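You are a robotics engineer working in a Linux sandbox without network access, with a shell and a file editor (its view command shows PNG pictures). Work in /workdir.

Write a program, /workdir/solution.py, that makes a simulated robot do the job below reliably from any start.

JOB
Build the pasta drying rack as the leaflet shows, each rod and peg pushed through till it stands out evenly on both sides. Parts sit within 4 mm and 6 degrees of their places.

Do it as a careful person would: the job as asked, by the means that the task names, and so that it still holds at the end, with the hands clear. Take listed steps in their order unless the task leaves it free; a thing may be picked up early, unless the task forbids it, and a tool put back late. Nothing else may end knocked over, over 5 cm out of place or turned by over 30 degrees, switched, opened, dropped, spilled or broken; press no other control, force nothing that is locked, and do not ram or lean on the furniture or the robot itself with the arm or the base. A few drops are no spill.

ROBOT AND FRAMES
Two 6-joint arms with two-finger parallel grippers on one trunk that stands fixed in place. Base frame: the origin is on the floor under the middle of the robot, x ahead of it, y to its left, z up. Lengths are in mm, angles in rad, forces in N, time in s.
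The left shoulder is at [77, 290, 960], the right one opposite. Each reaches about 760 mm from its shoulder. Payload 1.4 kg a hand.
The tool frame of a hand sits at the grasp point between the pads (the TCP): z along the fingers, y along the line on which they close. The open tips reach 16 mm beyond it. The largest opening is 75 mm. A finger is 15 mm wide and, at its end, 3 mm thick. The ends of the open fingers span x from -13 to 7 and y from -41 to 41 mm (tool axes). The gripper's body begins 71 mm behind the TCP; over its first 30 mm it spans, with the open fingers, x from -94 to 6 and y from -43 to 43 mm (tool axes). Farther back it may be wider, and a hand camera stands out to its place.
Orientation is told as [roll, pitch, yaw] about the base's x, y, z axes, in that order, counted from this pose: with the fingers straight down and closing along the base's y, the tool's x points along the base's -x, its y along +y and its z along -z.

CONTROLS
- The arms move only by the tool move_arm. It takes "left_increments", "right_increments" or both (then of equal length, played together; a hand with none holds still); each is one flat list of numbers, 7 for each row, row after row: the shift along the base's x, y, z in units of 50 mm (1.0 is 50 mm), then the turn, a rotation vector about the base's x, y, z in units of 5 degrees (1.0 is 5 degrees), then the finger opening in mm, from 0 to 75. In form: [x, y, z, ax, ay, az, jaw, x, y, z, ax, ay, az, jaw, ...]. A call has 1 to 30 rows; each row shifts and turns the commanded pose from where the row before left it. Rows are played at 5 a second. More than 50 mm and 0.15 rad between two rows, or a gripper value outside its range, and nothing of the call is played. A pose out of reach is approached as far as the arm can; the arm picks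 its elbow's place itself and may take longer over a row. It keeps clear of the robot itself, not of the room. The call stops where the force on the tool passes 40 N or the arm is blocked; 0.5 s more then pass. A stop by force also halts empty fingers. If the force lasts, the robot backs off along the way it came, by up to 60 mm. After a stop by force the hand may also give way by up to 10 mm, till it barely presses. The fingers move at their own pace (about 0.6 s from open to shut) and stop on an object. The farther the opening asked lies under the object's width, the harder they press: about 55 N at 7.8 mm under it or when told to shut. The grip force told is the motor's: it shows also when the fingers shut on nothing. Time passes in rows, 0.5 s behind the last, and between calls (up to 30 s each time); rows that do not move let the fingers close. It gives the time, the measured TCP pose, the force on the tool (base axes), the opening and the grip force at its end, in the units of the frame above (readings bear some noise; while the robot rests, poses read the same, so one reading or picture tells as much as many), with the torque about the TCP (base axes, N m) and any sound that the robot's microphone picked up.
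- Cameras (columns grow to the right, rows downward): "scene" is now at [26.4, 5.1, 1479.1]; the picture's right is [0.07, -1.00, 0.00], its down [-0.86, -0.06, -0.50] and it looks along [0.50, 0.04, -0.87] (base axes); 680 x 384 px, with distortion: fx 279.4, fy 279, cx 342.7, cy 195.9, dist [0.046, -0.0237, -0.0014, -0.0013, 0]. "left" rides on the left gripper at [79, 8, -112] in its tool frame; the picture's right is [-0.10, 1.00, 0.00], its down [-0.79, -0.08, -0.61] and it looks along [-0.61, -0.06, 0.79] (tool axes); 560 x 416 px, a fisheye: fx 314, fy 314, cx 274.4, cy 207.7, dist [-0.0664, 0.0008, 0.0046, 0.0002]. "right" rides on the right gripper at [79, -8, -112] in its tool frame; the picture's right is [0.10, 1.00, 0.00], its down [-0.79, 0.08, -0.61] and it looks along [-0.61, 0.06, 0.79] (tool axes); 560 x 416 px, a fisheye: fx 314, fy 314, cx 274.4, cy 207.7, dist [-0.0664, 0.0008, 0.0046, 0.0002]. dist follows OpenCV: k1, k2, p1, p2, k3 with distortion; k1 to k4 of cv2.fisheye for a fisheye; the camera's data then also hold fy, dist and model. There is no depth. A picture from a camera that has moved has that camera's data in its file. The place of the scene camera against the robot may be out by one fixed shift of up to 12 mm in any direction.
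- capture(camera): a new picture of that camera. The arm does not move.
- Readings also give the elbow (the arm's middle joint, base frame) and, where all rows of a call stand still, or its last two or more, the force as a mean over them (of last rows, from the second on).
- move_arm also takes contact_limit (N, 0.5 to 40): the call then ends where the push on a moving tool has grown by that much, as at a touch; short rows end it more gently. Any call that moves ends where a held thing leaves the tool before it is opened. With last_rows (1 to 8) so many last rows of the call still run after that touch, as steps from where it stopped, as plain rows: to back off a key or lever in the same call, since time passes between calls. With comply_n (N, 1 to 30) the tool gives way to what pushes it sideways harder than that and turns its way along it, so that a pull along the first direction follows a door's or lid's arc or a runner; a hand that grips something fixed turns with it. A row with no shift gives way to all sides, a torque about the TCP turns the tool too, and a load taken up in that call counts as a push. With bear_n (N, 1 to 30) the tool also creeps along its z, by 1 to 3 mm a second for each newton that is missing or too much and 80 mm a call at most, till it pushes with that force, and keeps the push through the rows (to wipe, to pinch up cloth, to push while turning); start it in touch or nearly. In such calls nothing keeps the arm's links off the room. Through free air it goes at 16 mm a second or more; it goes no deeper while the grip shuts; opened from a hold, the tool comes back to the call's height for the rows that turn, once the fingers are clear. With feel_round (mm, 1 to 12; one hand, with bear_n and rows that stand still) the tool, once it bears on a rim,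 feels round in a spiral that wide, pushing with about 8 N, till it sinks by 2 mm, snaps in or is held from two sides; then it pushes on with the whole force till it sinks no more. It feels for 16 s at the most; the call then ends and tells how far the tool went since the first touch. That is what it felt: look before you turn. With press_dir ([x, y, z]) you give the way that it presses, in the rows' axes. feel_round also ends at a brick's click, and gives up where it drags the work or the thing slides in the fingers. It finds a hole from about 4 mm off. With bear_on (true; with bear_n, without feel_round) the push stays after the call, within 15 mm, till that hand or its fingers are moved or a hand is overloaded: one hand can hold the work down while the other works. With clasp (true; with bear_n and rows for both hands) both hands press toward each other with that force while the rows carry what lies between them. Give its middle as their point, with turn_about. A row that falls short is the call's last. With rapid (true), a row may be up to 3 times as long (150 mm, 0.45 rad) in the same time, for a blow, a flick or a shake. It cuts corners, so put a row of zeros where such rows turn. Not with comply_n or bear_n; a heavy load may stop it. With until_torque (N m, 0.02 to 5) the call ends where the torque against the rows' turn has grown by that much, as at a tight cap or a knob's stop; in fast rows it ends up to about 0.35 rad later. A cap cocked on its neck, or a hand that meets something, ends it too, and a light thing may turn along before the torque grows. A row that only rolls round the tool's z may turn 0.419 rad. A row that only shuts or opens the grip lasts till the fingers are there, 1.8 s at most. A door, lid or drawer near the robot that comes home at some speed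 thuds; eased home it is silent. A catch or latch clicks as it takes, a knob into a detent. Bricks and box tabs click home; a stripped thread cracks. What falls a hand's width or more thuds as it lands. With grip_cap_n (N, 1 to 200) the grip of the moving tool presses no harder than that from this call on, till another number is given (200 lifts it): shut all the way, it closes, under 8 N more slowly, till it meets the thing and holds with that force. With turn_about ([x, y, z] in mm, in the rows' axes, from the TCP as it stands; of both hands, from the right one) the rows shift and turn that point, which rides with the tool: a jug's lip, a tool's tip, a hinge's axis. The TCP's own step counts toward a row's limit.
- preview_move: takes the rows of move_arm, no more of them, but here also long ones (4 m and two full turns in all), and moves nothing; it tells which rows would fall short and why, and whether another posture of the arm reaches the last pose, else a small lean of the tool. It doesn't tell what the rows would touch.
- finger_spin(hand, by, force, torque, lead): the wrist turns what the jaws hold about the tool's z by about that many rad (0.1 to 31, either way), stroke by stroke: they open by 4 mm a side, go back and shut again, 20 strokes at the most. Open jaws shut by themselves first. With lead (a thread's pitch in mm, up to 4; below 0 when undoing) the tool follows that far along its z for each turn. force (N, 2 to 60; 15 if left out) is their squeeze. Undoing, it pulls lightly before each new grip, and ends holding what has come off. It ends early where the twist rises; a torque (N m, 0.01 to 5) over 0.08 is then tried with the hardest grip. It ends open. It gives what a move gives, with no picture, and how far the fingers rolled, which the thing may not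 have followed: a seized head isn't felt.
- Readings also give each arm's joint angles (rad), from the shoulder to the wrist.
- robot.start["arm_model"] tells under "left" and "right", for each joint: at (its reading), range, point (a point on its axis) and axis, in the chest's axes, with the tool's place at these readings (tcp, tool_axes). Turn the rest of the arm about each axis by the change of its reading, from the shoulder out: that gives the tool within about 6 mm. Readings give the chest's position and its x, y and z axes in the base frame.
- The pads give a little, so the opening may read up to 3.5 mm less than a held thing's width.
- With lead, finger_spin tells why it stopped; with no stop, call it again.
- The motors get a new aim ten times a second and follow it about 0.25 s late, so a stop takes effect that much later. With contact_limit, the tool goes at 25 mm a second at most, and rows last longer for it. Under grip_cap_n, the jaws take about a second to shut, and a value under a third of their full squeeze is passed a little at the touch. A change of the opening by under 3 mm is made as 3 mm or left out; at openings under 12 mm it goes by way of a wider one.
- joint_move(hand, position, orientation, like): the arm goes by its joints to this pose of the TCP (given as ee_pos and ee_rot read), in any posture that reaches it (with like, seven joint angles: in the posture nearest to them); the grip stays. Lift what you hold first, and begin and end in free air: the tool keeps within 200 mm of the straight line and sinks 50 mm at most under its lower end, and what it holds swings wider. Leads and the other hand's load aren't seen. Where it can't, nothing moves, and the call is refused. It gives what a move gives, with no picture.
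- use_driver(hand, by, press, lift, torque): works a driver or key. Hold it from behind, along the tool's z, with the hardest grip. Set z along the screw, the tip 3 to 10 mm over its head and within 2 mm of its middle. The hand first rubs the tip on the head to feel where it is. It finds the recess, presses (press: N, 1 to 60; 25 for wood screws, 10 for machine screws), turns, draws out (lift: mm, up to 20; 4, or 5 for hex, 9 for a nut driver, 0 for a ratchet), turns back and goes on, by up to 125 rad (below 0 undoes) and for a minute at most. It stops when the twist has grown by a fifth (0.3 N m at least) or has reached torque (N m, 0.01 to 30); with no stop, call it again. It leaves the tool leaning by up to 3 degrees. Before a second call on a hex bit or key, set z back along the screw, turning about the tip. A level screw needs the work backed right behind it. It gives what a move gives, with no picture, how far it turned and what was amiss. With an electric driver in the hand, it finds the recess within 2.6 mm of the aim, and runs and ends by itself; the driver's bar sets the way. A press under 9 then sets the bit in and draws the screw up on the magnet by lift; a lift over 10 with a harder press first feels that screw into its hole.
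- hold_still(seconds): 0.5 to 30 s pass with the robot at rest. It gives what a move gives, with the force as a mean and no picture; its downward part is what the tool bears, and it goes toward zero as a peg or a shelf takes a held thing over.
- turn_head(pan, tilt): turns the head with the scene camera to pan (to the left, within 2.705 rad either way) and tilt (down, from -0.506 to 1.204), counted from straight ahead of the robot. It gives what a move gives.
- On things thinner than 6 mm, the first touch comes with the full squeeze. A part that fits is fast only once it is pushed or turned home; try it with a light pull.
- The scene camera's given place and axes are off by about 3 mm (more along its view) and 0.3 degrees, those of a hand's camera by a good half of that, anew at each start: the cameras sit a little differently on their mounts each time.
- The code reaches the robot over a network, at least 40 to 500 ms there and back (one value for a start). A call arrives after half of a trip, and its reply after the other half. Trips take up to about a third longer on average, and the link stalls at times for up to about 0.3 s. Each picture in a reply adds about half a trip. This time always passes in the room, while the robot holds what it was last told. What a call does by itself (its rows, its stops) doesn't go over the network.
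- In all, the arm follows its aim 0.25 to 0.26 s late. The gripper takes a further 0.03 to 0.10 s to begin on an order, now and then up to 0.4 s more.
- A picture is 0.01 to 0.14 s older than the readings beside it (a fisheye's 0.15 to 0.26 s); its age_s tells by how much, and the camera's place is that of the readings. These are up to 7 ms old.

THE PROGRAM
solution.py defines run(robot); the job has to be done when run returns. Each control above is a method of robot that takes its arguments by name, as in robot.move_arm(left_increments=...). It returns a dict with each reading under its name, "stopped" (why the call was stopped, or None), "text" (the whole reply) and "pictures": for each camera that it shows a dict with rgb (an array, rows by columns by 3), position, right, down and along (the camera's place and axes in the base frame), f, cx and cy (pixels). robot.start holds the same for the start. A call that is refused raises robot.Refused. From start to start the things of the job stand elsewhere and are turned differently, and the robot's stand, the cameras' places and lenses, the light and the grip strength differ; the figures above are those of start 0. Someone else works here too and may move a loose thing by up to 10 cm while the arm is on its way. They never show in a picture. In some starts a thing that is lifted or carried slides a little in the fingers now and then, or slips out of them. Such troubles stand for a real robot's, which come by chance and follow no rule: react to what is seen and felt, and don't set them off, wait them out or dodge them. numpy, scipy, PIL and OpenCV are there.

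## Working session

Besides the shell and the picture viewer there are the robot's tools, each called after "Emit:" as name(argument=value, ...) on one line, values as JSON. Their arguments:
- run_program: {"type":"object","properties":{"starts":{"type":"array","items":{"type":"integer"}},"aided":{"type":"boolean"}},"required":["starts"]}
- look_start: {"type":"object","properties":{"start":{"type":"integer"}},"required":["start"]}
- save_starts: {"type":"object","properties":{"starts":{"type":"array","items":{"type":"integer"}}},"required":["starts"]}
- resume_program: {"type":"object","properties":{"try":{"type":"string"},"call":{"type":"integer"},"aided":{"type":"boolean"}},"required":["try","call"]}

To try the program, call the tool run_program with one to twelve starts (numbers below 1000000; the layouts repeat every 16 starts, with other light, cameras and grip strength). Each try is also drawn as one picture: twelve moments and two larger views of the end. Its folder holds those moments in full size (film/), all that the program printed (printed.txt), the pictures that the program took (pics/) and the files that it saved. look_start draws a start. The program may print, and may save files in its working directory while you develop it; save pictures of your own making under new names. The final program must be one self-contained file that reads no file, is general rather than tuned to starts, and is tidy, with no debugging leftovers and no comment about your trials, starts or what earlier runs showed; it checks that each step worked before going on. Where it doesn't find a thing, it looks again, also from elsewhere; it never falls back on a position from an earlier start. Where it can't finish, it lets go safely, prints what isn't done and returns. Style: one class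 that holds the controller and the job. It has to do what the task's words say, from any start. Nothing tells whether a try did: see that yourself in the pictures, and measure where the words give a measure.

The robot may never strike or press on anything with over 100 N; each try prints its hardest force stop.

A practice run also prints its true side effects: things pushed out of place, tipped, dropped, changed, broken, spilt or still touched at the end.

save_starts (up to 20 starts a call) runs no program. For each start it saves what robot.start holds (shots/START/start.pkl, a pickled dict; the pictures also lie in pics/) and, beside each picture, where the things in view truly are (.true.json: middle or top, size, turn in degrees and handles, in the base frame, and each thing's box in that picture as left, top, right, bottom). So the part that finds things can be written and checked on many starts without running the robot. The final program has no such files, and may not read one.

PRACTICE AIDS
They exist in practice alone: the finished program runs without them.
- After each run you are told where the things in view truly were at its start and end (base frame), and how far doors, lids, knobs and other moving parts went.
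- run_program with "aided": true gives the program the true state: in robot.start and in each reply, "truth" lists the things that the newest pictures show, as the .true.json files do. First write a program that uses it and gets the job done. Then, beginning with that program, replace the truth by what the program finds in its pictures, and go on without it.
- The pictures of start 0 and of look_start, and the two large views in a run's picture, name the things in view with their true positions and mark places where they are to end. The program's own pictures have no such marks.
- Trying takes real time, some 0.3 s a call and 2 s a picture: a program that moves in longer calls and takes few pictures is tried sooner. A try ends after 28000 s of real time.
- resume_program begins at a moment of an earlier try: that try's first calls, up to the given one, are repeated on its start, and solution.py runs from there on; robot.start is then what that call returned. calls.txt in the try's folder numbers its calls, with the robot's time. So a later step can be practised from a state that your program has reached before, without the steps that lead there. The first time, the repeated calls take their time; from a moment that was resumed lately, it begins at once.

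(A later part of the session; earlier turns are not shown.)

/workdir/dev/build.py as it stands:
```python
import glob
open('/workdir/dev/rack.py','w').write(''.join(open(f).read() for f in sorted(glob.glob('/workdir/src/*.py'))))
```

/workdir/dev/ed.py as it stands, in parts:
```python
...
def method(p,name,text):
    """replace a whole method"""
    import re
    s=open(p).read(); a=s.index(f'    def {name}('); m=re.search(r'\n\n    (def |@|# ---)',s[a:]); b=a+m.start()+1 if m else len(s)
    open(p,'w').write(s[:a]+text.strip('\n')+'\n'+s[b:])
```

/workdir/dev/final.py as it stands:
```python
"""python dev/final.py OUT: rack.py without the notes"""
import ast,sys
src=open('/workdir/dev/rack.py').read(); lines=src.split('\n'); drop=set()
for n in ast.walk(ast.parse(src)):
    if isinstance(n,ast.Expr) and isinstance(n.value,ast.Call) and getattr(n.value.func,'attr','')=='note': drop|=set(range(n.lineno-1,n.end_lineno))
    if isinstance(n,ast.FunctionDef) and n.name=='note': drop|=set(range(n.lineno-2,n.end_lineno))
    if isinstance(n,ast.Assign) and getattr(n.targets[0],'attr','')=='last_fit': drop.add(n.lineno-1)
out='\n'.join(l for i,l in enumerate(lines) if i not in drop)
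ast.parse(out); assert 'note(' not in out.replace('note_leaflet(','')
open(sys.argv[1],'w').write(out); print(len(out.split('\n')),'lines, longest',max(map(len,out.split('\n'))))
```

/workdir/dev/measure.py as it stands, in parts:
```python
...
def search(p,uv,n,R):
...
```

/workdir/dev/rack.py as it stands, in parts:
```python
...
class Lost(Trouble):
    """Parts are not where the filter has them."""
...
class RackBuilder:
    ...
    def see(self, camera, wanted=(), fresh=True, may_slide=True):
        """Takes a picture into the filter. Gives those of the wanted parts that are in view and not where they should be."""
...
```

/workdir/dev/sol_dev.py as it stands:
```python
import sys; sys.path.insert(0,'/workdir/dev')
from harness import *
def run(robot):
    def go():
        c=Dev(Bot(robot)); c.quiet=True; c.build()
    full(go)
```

```bash
cd /workdir; cat dev/sol_shift.py; cat dev/harness.py; cat dev/ed.py; ls runs | tail -20
```

```text
import sys; sys.path.insert(0,'/workdir/dev')
from harness import *
CK='/workdir/runs/037_start61/ck/%s.pkl'
CK,KIND_,SHIFT,YAW,UPTO=CK%'done0','base',(-50,40,0),12,3
def run(robot):
    def go():
        c=Dev.resume(robot,CK); c.quiet=True; c.slots=c.slots[:UPTO]
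        N=c.loose(KIND_); mid=np.mean([c.frames[n].pose[:3,3] for n in N],0)
        for n in N: c.frames[n].pose=frame(mid+SHIFT,turn(EZ*YAW*DEG))@frame(-mid)@c.frames[n].pose
        c.work_off(FIRST_SLACK)
    full(go)
"""dev only: logging robot, checkpoints, overlays"""
from util import *
import os, traceback
T0=time.time()
class Bot:
    def __init__(s,robot,n=0): s.r=robot; s.start=robot.start; s.Refused=robot.Refused; s.n=n; s.last=robot.start; s.truth={}
    def __getattr__(s,k):
        f=getattr(s.r,k)
        def call(**kw):
            r=f(**kw); s.n+=1; s.last=r
            odd=[l for l in r.get('text','').split('\n') if l and not l.startswith(('time_s','left_','right_','chest','head','truth')) and 'joints allow a turn' not in l]
            if odd and k!='capture': print(f'[{s.n}] TEXT',' / '.join(odd)[:300])
            if r.get('stopped'): print(f'[{s.n}] STOPPED',k,r['stopped'])
            return r
        return call
class Dev(RackBuilder):
    quiet=False; prev=''; ndone=0
    def note(s,*w):
        n=s.robot.n
        if w[0]=='see':
            _,cam,pic,fits=w
            os.makedirs('ov',exist_ok=True)
            try: cv2.imwrite(f'ov/{n:03d}_{cam}.jpg',overlay(s,cam,pic)[:,:,::-1])
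            except Exception: pass
            if not s.quiet or any(sh<.7 and l>50 for sh,l,_ in fits.values()): print(f'[{n}] see {cam}',' '.join(f"{k.replace(' ','')[:2]+k[-1]}:{sh:.2f}/{l:.0f}" for k,(sh,l,_) in fits.items() if l>50 and (sh<.8 or l>400)))
        elif w[0]=='done': s.checkpoint('done%d'%s.ndone,quiet=True); s.ndone+=1; print(f'[{n}] DONE',w[1],'t=%.0f real=%.0f'%(s.reading['time_s'],time.time()-T0))
        else:
            line=' '.join(map(str,(f'[{n}]',*w)))
            if line!=s.prev: print(line)
            s.prev=line
    def see(s,camera,*a,**k):
        if s.keep: s.checkpoint(f'see{s.robot.n+1}',quiet=True)
        r=super().see(camera,*a,**k)
        if s.keep: pickle.dump(s.robot.last,open(f'ck/pic{s.robot.n}.pkl','wb'))
        return r
    keep=True
    def checkpoint(s,tag,quiet=False):
        os.makedirs('ck',exist_ok=True)
        d={k:v for k,v in s.__dict__.items() if k not in('robot','last_fit')}
        d['reading']={k:v for k,v in d['reading'].items() if k!='pictures'}
        st={'pictures':{c:{k:(v if k!='rgb' else np.zeros(v.shape[:2]+(0,))) for k,v in p.items()} for c,p in s.robot.start['pictures'].items()}}
        pickle.dump((d,s.robot.n,st),open(f'ck/{tag}.pkl','wb'))
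        if not quiet: print(f'[{s.robot.n}] checkpoint',tag,'t=%.0f'%s.reading['time_s'])
    @classmethod
    def resume(cls,robot,path):
        d,n,st=pickle.load(open(path,'rb')); c=cls.__new__(cls); c.__dict__.update(d)
        for a in c.arms.values(): a.__dict__.setdefault('trail',[])
        c.robot=Bot(robot,n) if robot else SimpleNamespace(n=n); c.robot.start=st; return c
def seed(c,things): seed_truth(c,things)
def compare(c,things):
    """filter minus truth for the parts"""
    out=''
    for t in things:
        k=KIND.get(t['name']); N=[n for n in c.parts() if n.startswith(k or '?')]
        if N:
            n=min(N,key=lambda n:np.linalg.norm(c.pose(n)[:3,3]-t['centre'])); e=c.pose(n)[:3,3]-t['centre']
            out+=' %s(%.0f %.0f %.0f)'%(n[:2]+n[-1],*e)
    return out
def guarded(f):
    def run(robot):
        t=time.time()
        try: f(robot)
        except Exception: print(traceback.format_exc()[-1500:])
        print('real %.0f s'%(time.time()-t))
    return run

def full(robot,quiet=True):
    """whole job; the detailed log goes to log.txt, a digest to the output"""
    import sys,io,contextlib
    out=sys.stdout
    class Tee:
        def __init__(s): s.f=open('log.txt','w'); s.buf=''
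        def write(s,t):
            s.f.write(t); s.f.flush(); s.buf+=t
            while '\n' in s.buf:
                l,s.buf=s.buf.split('\n',1)
                if not l.startswith('[') or 'STOPPED' in l: out.write(l[:200]+'\n')
        def flush(s): pass
    with contextlib.redirect_stdout(Tee()):
        t=time.time()
        try: robot()
        except Exception: print(traceback.format_exc()[-1200:])
        print('real %.0f s'%(time.time()-t))
A,B,C,DS,D,E,F,G,H=['/workdir/src/'+n+'.py' for n in 'a_geometry b_head c_filter d_search d_seeing e_motion f_holding g_fitting h_job'.split()]
def sub(p,a,b):
    s=open(p).read(); assert s.count(a)==1,(p,s.count(a),a); open(p,'w').write(s.replace(a,b))
def method(p,name,text):
    """replace a whole method"""
    import re
    s=open(p).read(); a=s.index(f'    def {name}('); m=re.search(r'\n\n    (def |@|# ---)',s[a:]); b=a+m.start()+1 if m else len(s)
    open(p,'w').write(s[:a]+text.strip('\n')+'\n'+s[b:])
025_start0
026_start0
033_start54
033_start57
034_start57
035_start48
035_start51
035_start55
035_start56
036_start55
036_start58
036_start59
036_start60
037_start59
037_start61
037_start62
037_start63
038_start61
039_start61
040_start61
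```

```bash
cd /workdir/dev; export OMP_NUM_THREADS=1 OPENBLAS_NUM_THREADS=1
grep -n DONE ../runs/037_start61/log.txt | head -3; head -3 ../runs/040_start61/calls.txt; tail -5 ../runs/040_start61/printed.txt
python - <<'E'
from ed import *
method(D,'expect','''
    def expect(self, camera, name):
        """Makes sure that a part is where it should be, and the base too if much of that should be in view."""
        if self.see(camera, [name]):
            raise Lost([name])
        base = self.fits.get("base")
        if base and base.length > 250 and base.share < 0.25:
            raise Lost(["base"])
''')
E
python build.py; grep -n "def expect(" -A9 rack.py; cp sol_shift.py ../solution.py
```

```text
47:[109] DONE upright 1 t=200 real=143
85:[188] DONE upright 0 t=326 real=240
111:[245] DONE beam t=455 real=337
1 1.2 s turn_head
2 1.2 s capture
3 7.5 s move_arm
Trouble: the base cannot be seen in the expected place.
Trouble: no hand can take the upright 0 to its place.
real 340 s
1068:    def expect(self, camera, name):
1069-        """Makes sure that a part is where it should be, and the base too if much of that should be in view."""
1070-        if self.see(camera, [name]):
1071-            raise Lost([name])
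1072-        base = self.fits.get("base")
1073-        if base and base.length > 250 and base.share < 0.25:
1074-            raise Lost(["base"])
1075-
1076-    def allow_move(self, name, size):
1077-        """Allows that a part has moved a little, in the ways that are open to it."""
```

Emit:
resume_program(try="037_start61", call=109)

```text
start 61: the program ran to its end; ended at 524 s after 191 calls; force stops 0; side effects: none; picture: runs/041_start61/film.png
truly, at the start (base frame, mm): rack base middle [582.0, -12.0, 751.0], turned 88.0 degrees; top beam middle [599.0, 158.0, 754.0], turned -76.0 degrees; upright middle [549.0, 269.0, 751.0], turned 1.0 degrees; locking peg middle [656.0, -194.0, 761.0], turned -89.0 degrees; upright middle [538.0, 353.0, 751.0], turned -3.0 degrees; locking peg middle [696.0, -193.0, 761.0], turned -89.0 degrees; drying rod middle [402.0, -238.0, 762.0], turned -98.0 degrees; drying rod middle [440.0, -243.0, 762.0], turned -98.0 degrees; drying rod middle [477.0, -248.0, 762.0], turned -98.0 degrees; drying rod middle [515.0, -254.0, 762.0], turned -98.0 degrees; drying rod middle [553.0, -259.0, 762.0], turned -98.0 degrees; rod rest middle [477.0, -248.0, 751.0], turned -98.0 degrees
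truly, at the end (base frame, mm): rack base middle [643.0, -281.0, 751.0], turned -1.0 degrees; top beam middle [644.0, -281.0, 946.0], turned 179.0 degrees; upright middle [645.0, -169.0, 864.0], turned 179.0 degrees; locking peg middle [514.0, -406.0, 761.0], turned -179.0 degrees; upright middle [642.0, -393.0, 864.0], turned 179.0 degrees; locking peg middle [522.0, -444.0, 761.0], turned -177.0 degrees; drying rod middle [360.0, -246.0, 762.0], turned -112.0 degrees; drying rod middle [395.0, -260.0, 762.0], turned -112.0 degrees; drying rod middle [431.0, -274.0, 762.0], turned -112.0 degrees; drying rod middle [460.0, -303.0, 762.0], turned -111.0 degrees; drying rod middle [487.0, -338.0, 762.0], turned -111.0 degrees; peg rest middle [522.0, -425.0, 750.0], turned -179.0 degrees; rod rest middle [430.0, -275.0, 751.0], turned -112.0 degrees; leaflet middle [895.0, -11.0, 873.0], turned -84.0 degrees
Trouble: the base cannot be seen in the expected place.
real 250 s
```

View /workdir/runs/041_start61/film.png

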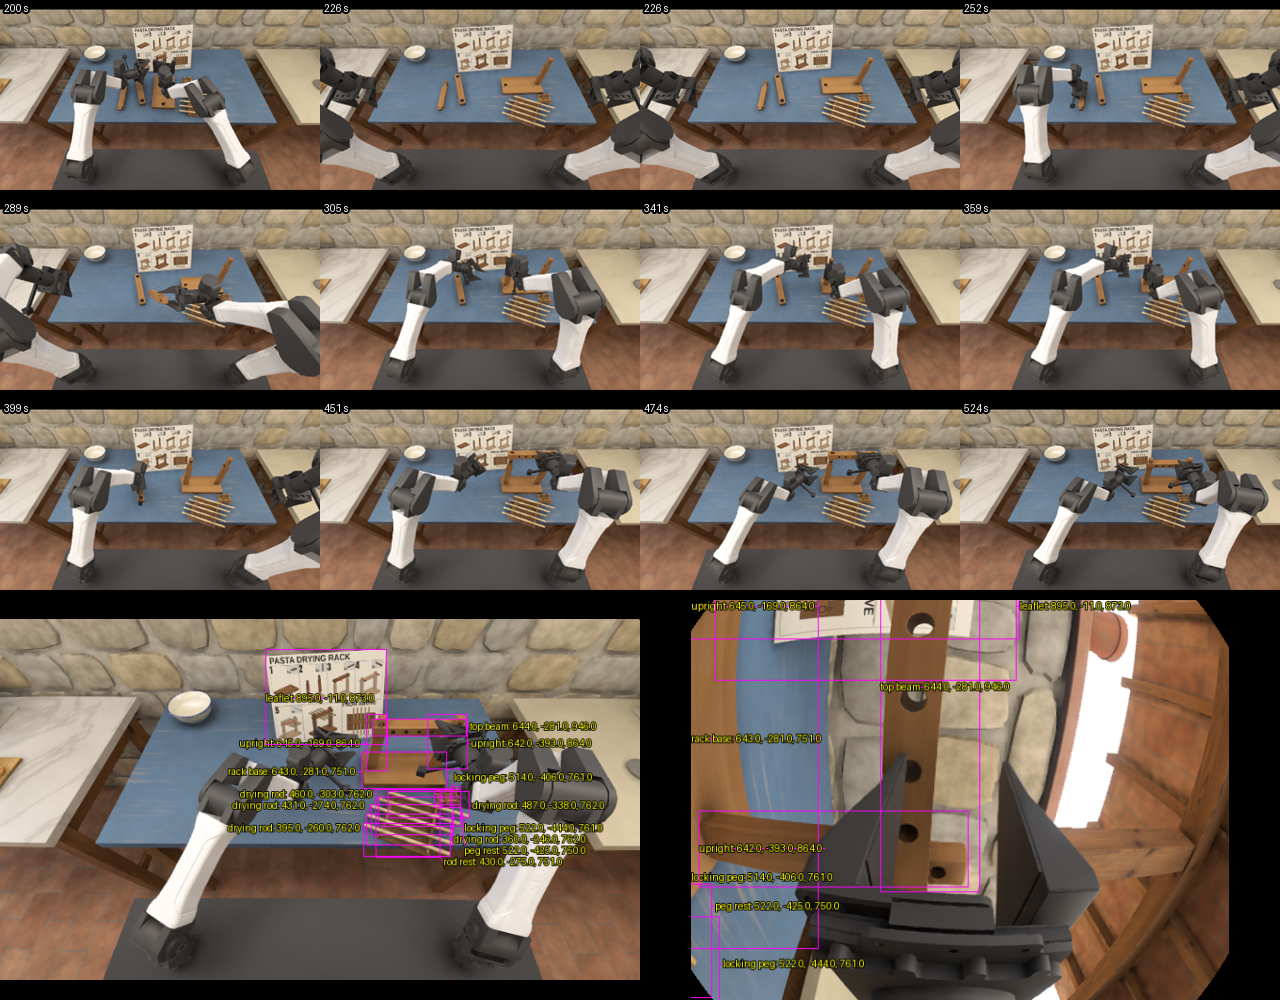

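```bash
cd /workdir; grep -v "tip\|see \|TEXT" runs/041_start61/log.txt | head -60; ls runs/037_start61 runs/041_start61
```

```text
Trouble: the base cannot be seen in the expected place.
[116] spots base 0 [np.float64(0.79)]
[118] hints []
[124] grasp upright 0 25 [-0.91 -2.61 -0.78]
[125] grasp upright 0 0 [ 1.78 -0.41 -0.18]
[126] closed upright 0 35.4
[134] grasp upright 0 25 [1.42 3.82 1.44]
[135] grasp upright 0 0 [ 0.83  0.45 -0.83]
[136] closed upright 0 35.5
[146] sight ['upright 0', 'base'] [] [0.88 0.5  0.49]
[148] sight ['upright 0', 'base'] [] [0.63 0.37 0.33]
[150] sight ['upright 0', 'base'] [] [0.34 0.18 0.25]
[168] drive -4.0 0.0 0.593699918332959
[171] drive -4.0 3.215589942833071 0.2934464672702859
[174] drive -4.0 6.221002469922271 0.19131502721742777
[180] drive -4.0 0.0 0.2192520104578506
[183] drive -4.0 2.9534764073204953 0.18352291233047424
[186] drive -4.0 5.881942445951827 0.323327282686364
[192] drive -4.0 0.0 0.06114244416042425
[195] drive -4.0 2.842799710912297 0.4213278083423546
[198] drive -4.0 5.937729176751946 0.21865188988458328
[204] inspect upright 0 [] [  0.93 314.62   0.  ]
[205] inspect upright 0 [] [  0.92 614.35   0.  ]
[205] DONE upright 0 t=365 real=114
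[213] grasp beam 25 [-4.79 -1.37 -1.56]
[214] grasp beam 0 [2.19 2.3  0.19]
[215] grasp beam 0 [ 1.46 -0.31 -0.21]
[216] closed beam 39.8
[224] grasp beam 25 [0.45 1.48 0.45]
[225] grasp beam 0 [ 0.24  0.01 -1.41]
[226] closed beam 27.9
[236] sight ['beam', 'upright 1'] [] [0.66 0.53 0.4 ]
[238] sight ['beam', 'upright 1'] [] [0.59 0.42 0.35]
[240] sight ['beam', 'upright 1'] [] [0.58 0.4  0.31]
[242] sight ['beam', 'upright 0'] [] [0.25 0.24 0.24]
[257] drive 26.94263378318709 0.0 28.34865448580748
[260] drive 12.17432724290374 0.9842144918342718 11.064277919181158
[263] drive -4.0 0.20717996522846494 0.6971471850106088
[266] drive -4.0 3.495182994735891 0.8160181080582118
[269] drive -4.0 6.8663956703766384 0.7474580089818357
[275] drive -4.0 0.0 0.9755591349884787
[278] drive -4.0 3.482891394491935 0.7855398014309323
[281] drive -4.0 6.832769255493588 0.8868363960804837
[287] drive -4.0 0.0 1.170970836613666
[290] drive -4.0 3.619679585629566 1.1409369489930539
[293] drive -4.0 7.218335449924703 0.9719129488379306
[299] inspect beam [] [  0.91 471.87   0.  ]
[300] inspect beam [] [  0.93 710.28   0.  ]
[300] DONE beam t=524 real=250
real 250 s
runs/037_start61:
calls.txt
ck
film
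film.png
log.txt
ov
pics
printed.txt
solution.py

runs/041_start61:
calls.txt
ck
film
film.png
log.txt
ov
pics
printed.txt
solution.py
```

```bash
cd /workdir/dev; export OMP_NUM_THREADS=1 OPENBLAS_NUM_THREADS=1
python build.py; python final.py /workdir/solution.py; cp -r ../src ../src_042
python - <<'E'
import ast,re,collections
src=open('/workdir/solution.py').read(); t=ast.parse(src)
names=collections.Counter(re.findall(r'[A-Za-z_]\w*',src))
for n in ast.walk(t):
    if isinstance(n,(ast.FunctionDef,ast.ClassDef)) and names[n.name]<2: print('unused def',n.name)
    if isinstance(n,(ast.Import,ast.ImportFrom)):
        for a in n.names:
            if names[a.asname or a.name]<2: print('unused import',a.name)
for n in t.body:
    if isinstance(n,ast.Assign):
        for x in ast.walk(n.targets[0]):
            if isinstance(x,ast.Name) and names[x.id]<2: print('unused const',x.id)
for f in ast.walk(t):
    if isinstance(f,ast.FunctionDef):
        st={x.id for x in ast.walk(f) if isinstance(x,ast.Name) and isinstance(x.ctx,ast.Store)}|{a.arg for a in f.args.args}
        ld={x.id for x in ast.walk(f) if isinstance(x,ast.Name) and isinstance(x.ctx,ast.Load)}
        u=st-ld-{'_'}
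        if u: print('unused local',f.name,u)
print(sum(len(l)>120 for l in src.split('\n')),'lines over 120')
print([l for l in src.split('\n') if re.search(r'open\(|pickle|truth|print\(|sys\.|os\.',l)])
E
grep -n -B2 -A2 '^$' ../solution.py | tail -12; tail -22 ../solution.py
```

```text
1933 lines, longest 137
40 lines over 120
['                print(f"Trouble: {error}.")', '            print("Giving up.")', '            print(f"Not done: the hands are not clear, as {error}.")', '        print("Not done, or not confirmed: " + ", ".join(undone) + "." if undone else "The rack is built.")']
1908-                self.lay_down(hand)
1909-        self.park(*HANDS)
1910:
1911-    def build(self):
1912-        """Builds the rack, then checks every peg and rod once more."""
--
1927-        undone = [f"the {slot.kind} at {slot.x:.0f} mm along the base" for slot in self.slots if not slot.done]
1928-        print("Not done, or not confirmed: " + ", ".join(undone) + "." if undone else "The rack is built.")
1929:
1930:
1931-def run(robot):
1932-    RackBuilder(robot).build()
    def build(self):
        """Builds the rack, then checks every peg and rod once more."""
        try:
            self.take_reading(self.robot.turn_head(pan=0.0, tilt=1.0))
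            picture = self.robot.capture(camera="scene")["pictures"]["scene"]
            self.add_frame("scene camera", None, camera_pose(picture), (7, 7, 8, 0.35, 0.35, 0.35))
            self.work_off(FIRST_SLACK)
            for slot in self.slots:
                slot.done = slot.kind not in ROUND
            self.work_off(LAST_SLACK)
        except (Trouble, self.robot.Refused):
            print("Giving up.")
        try:
            self.leave()
        except (Trouble, self.robot.Refused) as error:
            print(f"Not done: the hands are not clear, as {error}.")
        undone = [f"the {slot.kind} at {slot.x:.0f} mm along the base" for slot in self.slots if not slot.done]
        print("Not done, or not confirmed: " + ", ".join(undone) + "." if undone else "The rack is built.")


def run(robot):
    RackBuilder(robot).build()
```

Emit:
run_program(starts=[100,101,102,103])

```text
start 100: the program ran to its end; ended at 1390 s after 658 calls; force stops 0; side effects: none; picture: runs/042_start100/film.png
truly, at the start (base frame, mm): rack base middle [479.0, 59.0, 751.0], turned -78.0 degrees; top beam middle [591.0, 211.0, 754.0], turned -96.0 degrees; upright middle [563.0, 310.0, 751.0], turned -4.0 degrees; locking peg middle [638.0, -107.0, 761.0], turned -87.0 degrees; upright middle [455.0, 428.0, 751.0], turned -1.0 degrees; locking peg middle [678.0, -105.0, 761.0], turned -87.0 degrees; drying rod middle [387.0, -254.0, 762.0], turned -98.0 degrees; drying rod middle [424.0, -259.0, 762.0], turned -98.0 degrees; drying rod middle [462.0, -265.0, 762.0], turned -98.0 degrees; drying rod middle [499.0, -270.0, 762.0], turned -98.0 degrees; drying rod middle [537.0, -275.0, 762.0], turned -98.0 degrees; rod rest middle [462.0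, -265.0, 751.0], turned -98.0 degrees
truly, at the end (base frame, mm): rack base middle [479.0, 59.0, 751.0], turned -78.0 degrees; top beam middle [479.0, 59.0, 946.0], turned -78.0 degrees; upright middle [369.0, 35.0, 864.0], turned -78.0 degrees; locking peg middle [589.0, 81.0, 966.0], turned -77.0 degrees; upright middle [588.0, 82.0, 864.0], turned -78.0 degrees; locking peg middle [369.0, 36.0, 966.0], turned -78.0 degrees; drying rod middle [553.0, 75.0, 945.0], turned -78.0 degrees; drying rod middle [516.0, 67.0, 945.0], turned -78.0 degrees; drying rod middle [479.0, 59.0, 945.0], turned -78.0 degrees; drying rod middle [441.0, 53.0, 945.0], turned -77.0 degrees; drying rod middle [404.0, 43.0, 945.0], turned -78.0 degrees; rod rest middle [461.0, -264.0, 751.0], turned -99.0 degrees
The rack is built.

start 101: the program ran to its end; ended at 1213 s after 693 calls; force stops 0; side effects: none; picture: runs/042_start101/film.png
truly, at the start (base frame, mm): rack base middle [450.0, -25.0, 751.0], turned -70.0 degrees; top beam middle [357.0, 165.0, 754.0], turned -94.0 degrees; upright middle [381.0, 241.0, 751.0], turned 2.0 degrees; locking peg middle [545.0, -218.0, 761.0], turned -96.0 degrees; upright middle [400.0, 306.0, 751.0], turned 4.0 degrees; locking peg middle [585.0, -222.0, 761.0], turned -96.0 degrees; drying rod middle [301.0, -338.0, 762.0], turned -90.0 degrees; drying rod middle [339.0, -338.0, 762.0], turned -90.0 degrees; drying rod middle [377.0, -338.0, 762.0], turned -90.0 degrees; drying rod middle [415.0, -338.0, 762.0], turned -90.0 degrees; drying rod middle [453.0, -337.0, 762.0], turned -90.0 degrees; rod rest middle [377.0, -338.0, 751.0], turned -90.0 degrees
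truly, at the end (base frame, mm): rack base middle [458.0, -37.0, 751.0], turned -66.0 degrees; top beam middle [458.0, -36.0, 946.0], turned -66.0 degrees; upright middle [561.0, 8.0, 864.0], turned -66.0 degrees; locking peg middle [562.0, 6.0, 966.0], turned -66.0 degrees; upright middle [356.0, -82.0, 864.0], turned -66.0 degrees; locking peg middle [356.0, -84.0, 966.0], turned -66.0 degrees; drying rod middle [529.0, -6.0, 945.0], turned -66.0 degrees; drying rod middle [493.0, -21.0, 945.0], turned -66.0 degrees; drying rod middle [459.0, -38.0, 945.0], turned -66.0 degrees; drying rod middle [423.0, -51.0, 946.0], turned -66.0 degrees; drying rod middle [388.0, -66.0, 945.0], turned -66.0 degrees; rod rest middle [378.0, -338.0, 751.0], turned -89.0 degrees
Trouble: the beam cannot be seen in the expected place.
The rack is built.

start 102: the program ran to its end; ended at 1592 s after 863 calls; force stops 0; side effects: none; picture: runs/042_start102/film.png
truly, at the start (base frame, mm): rack base middle [557.0, -41.0, 751.0], turned 104.0 degrees; top beam middle [509.0, 122.0, 754.0], turned -81.0 degrees; upright middle [528.0, 214.0, 751.0], turned 5.0 degrees; locking peg middle [639.0, -253.0, 761.0], turned -97.0 degrees; upright middle [544.0, 313.0, 751.0], turned -11.0 degrees; locking peg middle [678.0, -257.0, 761.0], turned -97.0 degrees; drying rod middle [416.0, -336.0, 762.0], turned -92.0 degrees; drying rod middle [454.0, -337.0, 762.0], turned -92.0 degrees; drying rod middle [492.0, -339.0, 762.0], turned -92.0 degrees; drying rod middle [529.0, -340.0, 762.0], turned -92.0 degrees; drying rod middle [567.0, -341.0, 762.0], turned -92.0 degrees; rod rest middle [492.0, -339.0, 751.0], turned -92.0 degrees
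truly, at the end (base frame, mm): rack base middle [557.0, -41.0, 751.0], turned 104.0 degrees; top beam middle [557.0, -40.0, 946.0], turned -76.0 degrees; upright middle [666.0, -14.0, 864.0], turned -76.0 degrees; locking peg middle [666.0, -13.0, 966.0], turned -75.0 degrees; upright middle [449.0, -68.0, 864.0], turned -76.0 degrees; locking peg middle [448.0, -67.0, 966.0], turned -74.0 degrees; drying rod middle [630.0, -20.0, 945.0], turned -76.0 degrees; drying rod middle [594.0, -32.0, 945.0], turned -76.0 degrees; drying rod middle [558.0, -41.0, 945.0], turned -76.0 degrees; drying rod middle [521.0, -51.0, 945.0], turned -76.0 degrees; drying rod middle [484.0, -59.0, 945.0], turned -76.0 degrees; rod rest middle [492.0, -339.0, 751.0], turned -92.0 degrees
The rack is built.

start 103: the program ran to its end; ended at 1320 s after 714 calls; force stops 0; side effects: none; picture: runs/042_start103/film.png
truly, at the start (base frame, mm): rack base middle [507.0, -36.0, 751.0], turned 77.0 degrees; top beam middle [448.0, 150.0, 754.0], turned -98.0 degrees; upright middle [388.0, 225.0, 751.0], turned 2.0 degrees; locking peg middle [603.0, -208.0, 761.0], turned -127.0 degrees; upright middle [448.0, 381.0, 751.0], turned 36.0 degrees; locking peg middle [635.0, -233.0, 761.0], turned -127.0 degrees; drying rod middle [329.0, -322.0, 762.0], turned -77.0 degrees; drying rod middle [366.0, -314.0, 762.0], turned -77.0 degrees; drying rod middle [403.0, -305.0, 762.0], turned -77.0 degrees; drying rod middle [440.0, -297.0, 762.0], turned -77.0 degrees; drying rod middle [477.0, -288.0, 762.0], turned -77.0 degrees; rod rest middle [403.0, -305.0, 751.0], turned -77.0 degrees; peg rest middle [619.0, -221.0, 750.0], turned -127.0 degrees
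truly, at the end (base frame, mm): rack base middle [514.0, -22.0, 751.0], turned 75.0 degrees; top beam middle [515.0, -22.0, 946.0], turned -105.0 degrees; upright middle [623.0, -51.0, 864.0], turned -105.0 degrees; locking peg middle [623.0, -51.0, 966.0], turned -105.0 degrees; upright middle [406.0, 6.0, 864.0], turned -105.0 degrees; locking peg middle [407.0, 6.0, 966.0], turned -105.0 degrees; drying rod middle [588.0, -41.0, 945.0], turned -105.0 degrees; drying rod middle [551.0, -33.0, 945.0], turned -105.0 degrees; drying rod middle [514.0, -23.0, 945.0], turned -105.0 degrees; drying rod middle [478.0, -12.0, 945.0], turned -105.0 degrees; drying rod middle [441.0, -3.0, 945.0], turned -105.0 degrees; rod rest middle [403.0, -305.0, 751.0], turned -77.0 degrees
Trouble: the beam cannot be seen in the expected place.
Trouble: the left arm was stopped on its way.
The rack is built.
```

```bash
cd /workdir; cp solution.py dev/final_042.py; cat > dev/chk.py <<'E'
"""paste 'truly, at the end' lines on stdin: worst errors against base and against host"""
import sys,re,numpy as np
for line in sys.stdin:
    T=[(m[0].strip(),np.array(list(map(float,m[1].split(',')))),float(m[2])) for m in re.findall(r'([a-z ]+) middle \[([^\]]+)\], turned (-?[\d.]+)',line)]
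    if not T: continue
    b=[t for t in T if t[0].endswith('base')][0]; ups=sorted([t[1] for t in T if t[0]=='upright'],key=lambda p:p[0])
    a=np.radians(b[2]+90); d=np.array([np.cos(a),np.sin(a),0]); d*=np.sign(d[0]); n=np.array([-d[1],d[0],0]); out=[]
    for name,p,yaw in T:
        q=p-b[1]; x,y,z=q@d,q@n,q[2]
        P={'upright':[(112,113),(-112,113)],'top beam':[(0,195)],'locking peg':[(112,215.6),(-112,215.6)],'drying rod':[(38*k,195) for k in range(-2,3)]}.get(name)
        if P:
            e=min((np.array([x-px,y,z-pz]) for px,pz in P),key=np.linalg.norm); out.append('%s %.1f'%(name.split()[-1][:3],np.linalg.norm(e))+('(%+.1f)'%y if np.linalg.norm(e)>2.2 else '')+('!yaw' if abs((yaw-b[2]+90)%180-90)>3 else ''))
    print(len(out),' '.join(out))
E
python dev/chk.py <<'E'
rack base middle [479.0, 59.0, 751.0], turned -78.0 degrees; top beam middle [479.0, 59.0, 946.0], turned -78.0 degrees; upright middle [369.0, 35.0, 864.0], turned -78.0 degrees; locking peg middle [589.0, 81.0, 966.0], turned -77.0 degrees; upright middle [588.0, 82.0, 864.0], turned -78.0 degrees; locking peg middle [369.0, 36.0, 966.0], turned -78.0 degrees; drying rod middle [553.0, 75.0, 945.0], turned -78.0 degrees; drying rod middle [516.0, 67.0, 945.0], turned -78.0 degrees; drying rod middle [479.0, 59.0, 945.0], turned -78.0 degrees; drying rod middle [441.0, 53.0, 945.0], turned -77.0 degrees; drying rod middle [404.0, 43.0, 945.0], turned -78.0 degrees
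rack base middle [458.0, -37.0, 751.0], turned -66.0 degrees; top beam middle [458.0, -36.0, 946.0], turned -66.0 degrees; upright middle [561.0, 8.0, 864.0], turned -66.0 degrees; locking peg middle [562.0, 6.0, 966.0], turned -66.0 degrees; upright middle [356.0, -82.0, 864.0], turned -66.0 degrees; locking peg middle [356.0, -84.0, 966.0], turned -66.0 degrees; drying rod middle [529.0, -6.0, 945.0], turned -66.0 degrees; drying rod middle [493.0, -21.0, 945.0], turned -66.0 degrees; drying rod middle [459.0, -38.0, 945.0], turned -66.0 degrees; drying rod middle [423.0, -51.0, 946.0], turned -66.0 degrees; drying rod middle [388.0, -66.0, 945.0], turned -66.0 degrees
rack base middle [557.0, -41.0, 751.0], turned 104.0 degrees; top beam middle [557.0, -40.0, 946.0], turned -76.0 degrees; upright middle [666.0, -14.0, 864.0], turned -76.0 degrees; locking peg middle [666.0, -13.0, 966.0], turned -75.0 degrees; upright middle [449.0, -68.0, 864.0], turned -76.0 degrees; locking peg middle [448.0, -67.0, 966.0], turned -74.0 degrees; drying rod middle [630.0, -20.0, 945.0], turned -76.0 degrees; drying rod middle [594.0, -32.0, 945.0], turned -76.0 degrees; drying rod middle [558.0, -41.0, 945.0], turned -76.0 degrees; drying rod middle [521.0, -51.0, 945.0], turned -76.0 degrees; drying rod middle [484.0, -59.0, 945.0], turned -76.0 degrees
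rack base middle [514.0, -22.0, 751.0], turned 75.0 degrees; top beam middle [515.0, -22.0, 946.0], turned -105.0 degrees; upright middle [623.0, -51.0, 864.0], turned -105.0 degrees; locking peg middle [623.0, -51.0, 966.0], turned -105.0 degrees; upright middle [406.0, 6.0, 864.0], turned -105.0 degrees; locking peg middle [407.0, 6.0, 966.0], turned -105.0 degrees; drying rod middle [588.0, -41.0, 945.0], turned -105.0 degrees; drying rod middle [551.0, -33.0, 945.0], turned -105.0 degrees; drying rod middle [514.0, -23.0, 945.0], turned -105.0 degrees; drying rod middle [478.0, -12.0, 945.0], turned -105.0 degrees; drying rod middle [441.0, -3.0, 945.0], turned -105.0 degrees
E
cat runs/042_start103/printed.txt; grep -v "move_arm$\|capture$" runs/042_start103/calls.txt | head; ls runs/042_start103 runs/042_start103/pics | head -30
```

```text
10 bea 0.0 upr 0.8 peg 1.5 upr 0.6 peg 0.8 rod 1.1 rod 1.0 rod 1.0 rod 2.3(+2.0) rod 1.2
10 bea 1.0 upr 0.9 peg 3.1(-3.0) upr 0.6 peg 1.6 rod 1.9 rod 1.2 rod 1.7 rod 1.5 rod 2.2(+2.0)
10 bea 1.0 upr 0.3 peg 1.1 upr 0.7 peg 1.3 rod 2.9(+2.7) rod 1.0 rod 1.4 rod 1.6 rod 1.3
10 bea 1.0 upr 0.8 peg 1.0 upr 1.0 peg 1.7 rod 1.3 rod 1.6 rod 1.4 rod 1.2 rod 1.3
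Trouble: the beam cannot be seen in the expected place.
Trouble: the left arm was stopped on its way.
The rack is built.
1 1.1 s turn_head
runs/042_start103:
calls.txt
film
film.png
pics
printed.txt
solution.py

runs/042_start103/pics:
000_left.json
000_left.png
000_right.json
000_right.png
000_scene.json
000_scene.png
002_scene.json
002_scene.png
007_scene.json
007_scene.png
011_right.json
011_right.png
017_left.json
017_left.png
019_left.json
019_left.png
024_right.json
024_right.png
027_right.json
027_right.png
030_right.json
```

View /workdir/runs/042_start103/film.png

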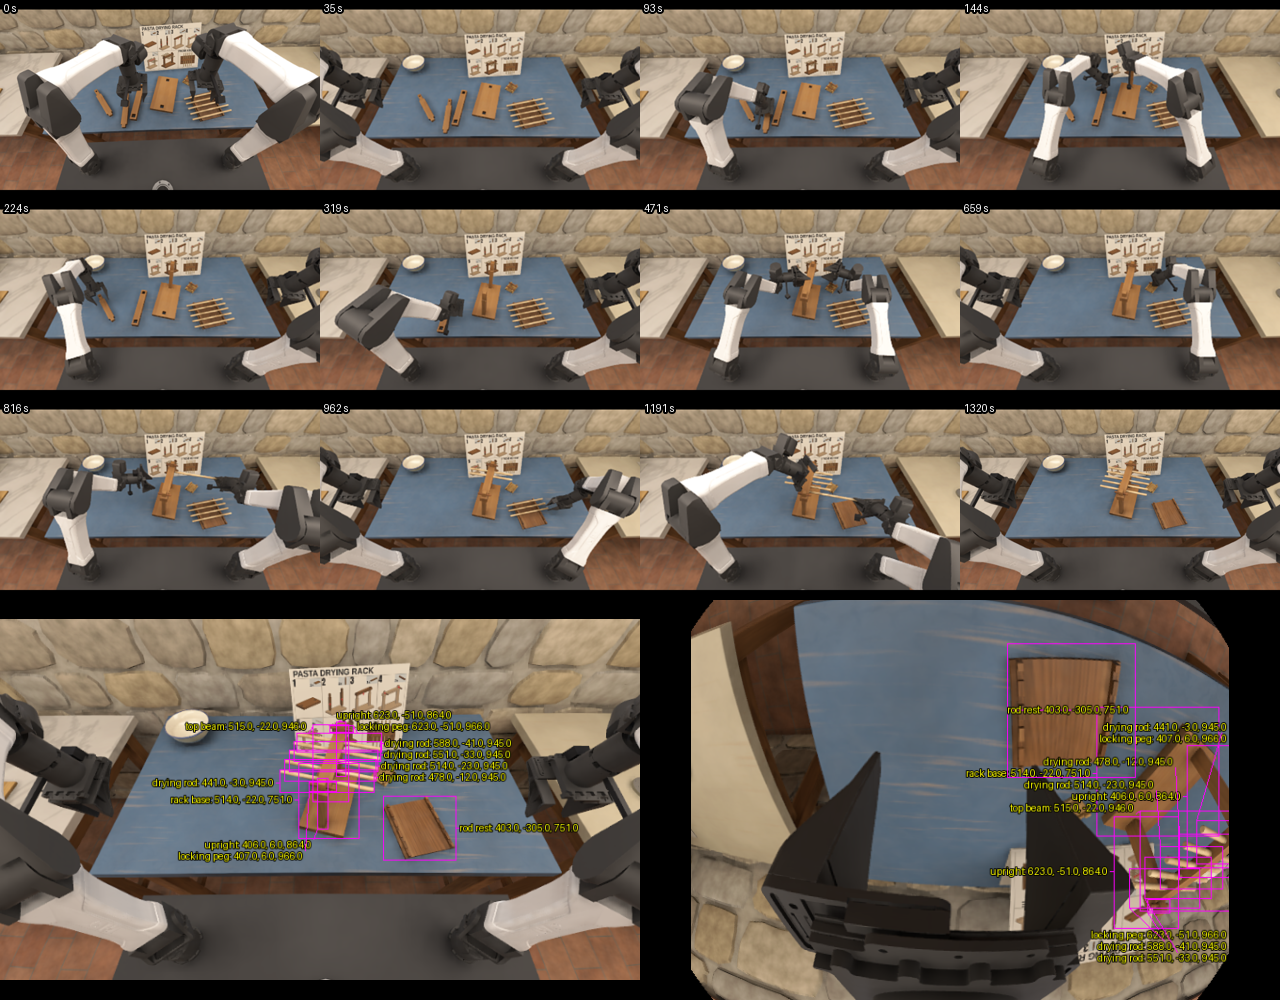

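```bash
cd /workdir; cp dev/sol_dev.py solution.py; rm -rf runs/02[0-6]_* runs/033_* runs/034_* runs/038_* runs/039_* runs/040_*; du -sh runs
```

```text
8.0G	runs
```

Emit:
run_program(starts=[103,101])

```text
start 103: the program ran to its end; ended at 1145 s after 563 calls; force stops 0; side effects: none; picture: runs/043_start103/film.png
truly, at the start (base frame, mm): rack base middle [507.0, -36.0, 751.0], turned 77.0 degrees; top beam middle [448.0, 150.0, 754.0], turned -98.0 degrees; upright middle [388.0, 225.0, 751.0], turned 2.0 degrees; locking peg middle [603.0, -208.0, 761.0], turned -127.0 degrees; upright middle [448.0, 381.0, 751.0], turned 36.0 degrees; locking peg middle [635.0, -233.0, 761.0], turned -127.0 degrees; drying rod middle [329.0, -322.0, 762.0], turned -77.0 degrees; drying rod middle [366.0, -314.0, 762.0], turned -77.0 degrees; drying rod middle [403.0, -305.0, 762.0], turned -77.0 degrees; drying rod middle [440.0, -297.0, 762.0], turned -77.0 degrees; drying rod middle [477.0, -288.0, 762.0], turned -77.0 degrees; rod rest middle [403.0, -305.0, 751.0], turned -77.0 degrees; peg rest middle [619.0, -221.0, 750.0], turned -127.0 degrees
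truly, at the end (base frame, mm): rack base middle [507.0, -36.0, 751.0], turned 77.0 degrees; top beam middle [507.0, -36.0, 946.0], turned -103.0 degrees; upright middle [616.0, -61.0, 864.0], turned -103.0 degrees; locking peg middle [617.0, -60.0, 966.0], turned -101.0 degrees; upright middle [398.0, -11.0, 864.0], turned -103.0 degrees; locking peg middle [398.0, -11.0, 966.0], turned -103.0 degrees; drying rod middle [581.0, -53.0, 945.0], turned -103.0 degrees; drying rod middle [545.0, -45.0, 945.0], turned -103.0 degrees; drying rod middle [508.0, -34.0, 945.0], turned -103.0 degrees; drying rod middle [470.0, -28.0, 945.0], turned -103.0 degrees; drying rod middle [433.0, -18.0, 945.0], turned -103.0 degrees; rod rest middle [402.0, -305.0, 751.0], turned -78.0 degrees
The rack is built.
real 801 s

start 101: the program ran to its end; ended at 1228 s after 660 calls; force stops 0; side effects: none; picture: runs/043_start101/film.png
truly, at the start (base frame, mm): rack base middle [450.0, -25.0, 751.0], turned -70.0 degrees; top beam middle [357.0, 165.0, 754.0], turned -94.0 degrees; upright middle [381.0, 241.0, 751.0], turned 2.0 degrees; locking peg middle [545.0, -218.0, 761.0], turned -96.0 degrees; upright middle [400.0, 306.0, 751.0], turned 4.0 degrees; locking peg middle [585.0, -222.0, 761.0], turned -96.0 degrees; drying rod middle [301.0, -338.0, 762.0], turned -90.0 degrees; drying rod middle [339.0, -338.0, 762.0], turned -90.0 degrees; drying rod middle [377.0, -338.0, 762.0], turned -90.0 degrees; drying rod middle [415.0, -338.0, 762.0], turned -90.0 degrees; drying rod middle [453.0, -337.0, 762.0], turned -90.0 degrees; rod rest middle [377.0, -338.0, 751.0], turned -90.0 degrees
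truly, at the end (base frame, mm): rack base middle [451.0, -37.0, 751.0], turned -69.0 degrees; top beam middle [450.0, -37.0, 946.0], turned -69.0 degrees; upright middle [555.0, 3.0, 864.0], turned -69.0 degrees; locking peg middle [557.0, 1.0, 966.0], turned -68.0 degrees; upright middle [346.0, -77.0, 864.0], turned -69.0 degrees; locking peg middle [346.0, -76.0, 966.0], turned -68.0 degrees; drying rod middle [522.0, -10.0, 945.0], turned -69.0 degrees; drying rod middle [450.0, -37.0, 945.0], turned -69.0 degrees; drying rod middle [487.0, -24.0, 945.0], turned -69.0 degrees; drying rod middle [415.0, -49.0, 945.0], turned -69.0 degrees; drying rod middle [380.0, -65.0, 945.0], turned -69.0 degrees; rod rest middle [379.0, -338.0, 751.0], turned -89.0 degrees
[437] STOPPED move_arm stopped in row 7 (right hand): the held thing left the tool; the commanded pose is now the measured one
Trouble: the rod 3 slipped out of the fingers.
The rack is built.
real 891 s
```

```bash
cd /workdir/dev; export OMP_NUM_THREADS=1 OPENBLAS_NUM_THREADS=1; cat t47.py; python t47.py 043_start101; grep -n "DONE" ../runs/043_start101/log.txt; awk -F'[][]' '$2>=428 && $2<=480' ../runs/043_start101/log.txt | cut -c1-170 | head -70
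```

```text
"""base trajectory over a run: t47.py RUN"""
from harness import *
import glob,re,sys
for run in sys.argv[1:]:
    fs=sorted(glob.glob(f'/workdir/runs/{run}/ck/see*.pkl'),key=lambda f:int(re.findall(r'see(\d+)',f)[0]))
    p0=None;last=None;out=[]
    for f in fs:
        n=int(re.findall(r'see(\d+)',f)[0]); c=Dev.resume(None,f)
        if 'base' not in c.parts() or n<20: continue
        p=c.pose('base'); v=np.r_[p[:2,3],np.degrees(np.arctan2(p[1,0],p[0,0]))]
        if p0 is None: p0=last=v
        if np.abs((v-last)*(1,1,2)).max()>3.5: out.append(f'{n}:{(v-p0).round(0).astype(int)}'); last=v
    print(run,' '.join(out))
043_start101 109:[ 1 -4  1] 116:[ 3 -8  2] 199:[  2 -11   3] 273:[  1 -13   1]
26:[64] DONE upright 0 t=133 real=75
63:[135] DONE upright 1 t=232 real=160
99:[213] DONE beam t=365 real=259
151:[288] DONE peg 0 t=508 real=358
205:[375] DONE peg 1 t=682 real=475
233:[426] DONE rod 2 t=776 real=552
278:[485] DONE rod 1 t=900 real=644
313:[533] DONE rod 3 t=994 real=723
345:[587] DONE rod 4 t=1086 real=792
380:[634] DONE rod 0 t=1171 real=854
387:[638] DONE peg 0 t=1182 real=860
392:[640] DONE peg 1 t=1182 real=862
397:[642] DONE rod 2 t=1182 real=865
404:[647] DONE rod 1 t=1195 real=872
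410:[649] DONE rod 3 t=1195 real=875
417:[653] DONE rod 4 t=1204 real=881
424:[657] DONE rod 0 t=1214 real=888
[434] grasp rod 3 25 [-2.33 -1.5   0.2 ]
[435] grasp rod 3 0 [-1.31  0.22 -1.29]
[436] closed rod 3 10.6
[437] TEXT stopped in row 7 (right hand): the held thing left the tool; the commanded pose is now the measured one
[437] STOPPED move_arm stopped in row 7 (right hand): the held thing left the tool; the commanded pose is now the measured one
[437] tip rod 3 [-220.74  -99.41  -88.45] [ -3.44   0.04 -20.8 ] [2.2  2.44 8.64]
[439] spots rod 0 [np.float64(0.75)]
[442] hints []
[443] tip rod 1 [-169.36 -112.7  -184.67] [  0.26   0.05 -20.81] [0.59 0.65 0.56]
[448] grasp rod 1 25 [1.82 0.05 0.76]
[449] grasp rod 1 0 [-0.32 -0.44  0.44]
[450] closed rod 1 10.6
[455] see left bem:0.94/1041 pe1:0.27/79
[455] sight ['rod 1', 'beam'] [] [1.71 1.66 0.32]
[457] see left bem:0.96/970 pe1:0.28/67
[457] sight ['rod 1', 'beam'] [] [0.57 0.61 0.17]
[459] see left bem:0.90/1064 ro2:0.96/416 pe0:0.73/83 pe1:0.47/66
[459] sight ['rod 1', 'beam'] [] [0.55 0.59 0.14]
[461] see left bem:0.91/1064 ro2:0.94/416 pe1:0.42/66
[462] tip rod 1 [ 1.86 -4.48  0.79] [ 0.37 -0.16 -0.14] [1.21 0.97 0.2 ]
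[464] see left bem:0.90/1064 ro2:0.95/416 pe1:0.36/66
[465] tip rod 1 [0.38 1.52 0.45] [-0.1  -0.07 -0.03] [1.37 1.07 0.21]
[467] see left bem:0.91/1064 ro2:0.97/415 pe1:0.21/66
[468] tip rod 1 [ 1.49 11.44  0.35] [-0.27 -0.2  -0.17] [1.43 1.1  0.25]
[471] see left bem:0.90/1045 ro2:0.96/414 pe1:0.31/66
[472] tip rod 1 [ 0.04 46.06 -0.08] [-0.25 -0.49  0.02] [0.37 0.42 0.23]
[472] drive 103.92044864963611 0.0 103.94342027350302
[474] see left bem:0.88/1026 ro2:0.97/414 pe1:0.32/66
[475] tip rod 1 [-0.1  81.61 -0.15] [-0.27 -0.22  0.12] [0.4  0.32 0.15]
[475] drive 69.29561351566869 0.0160801367068359 68.3860142267844
[477] see left bem:0.88/1026 ro2:0.98/414 pe1:0.25/66
[478] tip rod 1 [ -0.41 114.18  -0.87] [-0.62 -0.3   0.28] [0.43 0.31 0.15]
[478] drive 34.1930071133922 -0.62063936551217 35.81528771657287
[480] see left bem:0.89/1026 ro2:0.96/414 pe1:0.27/66
```

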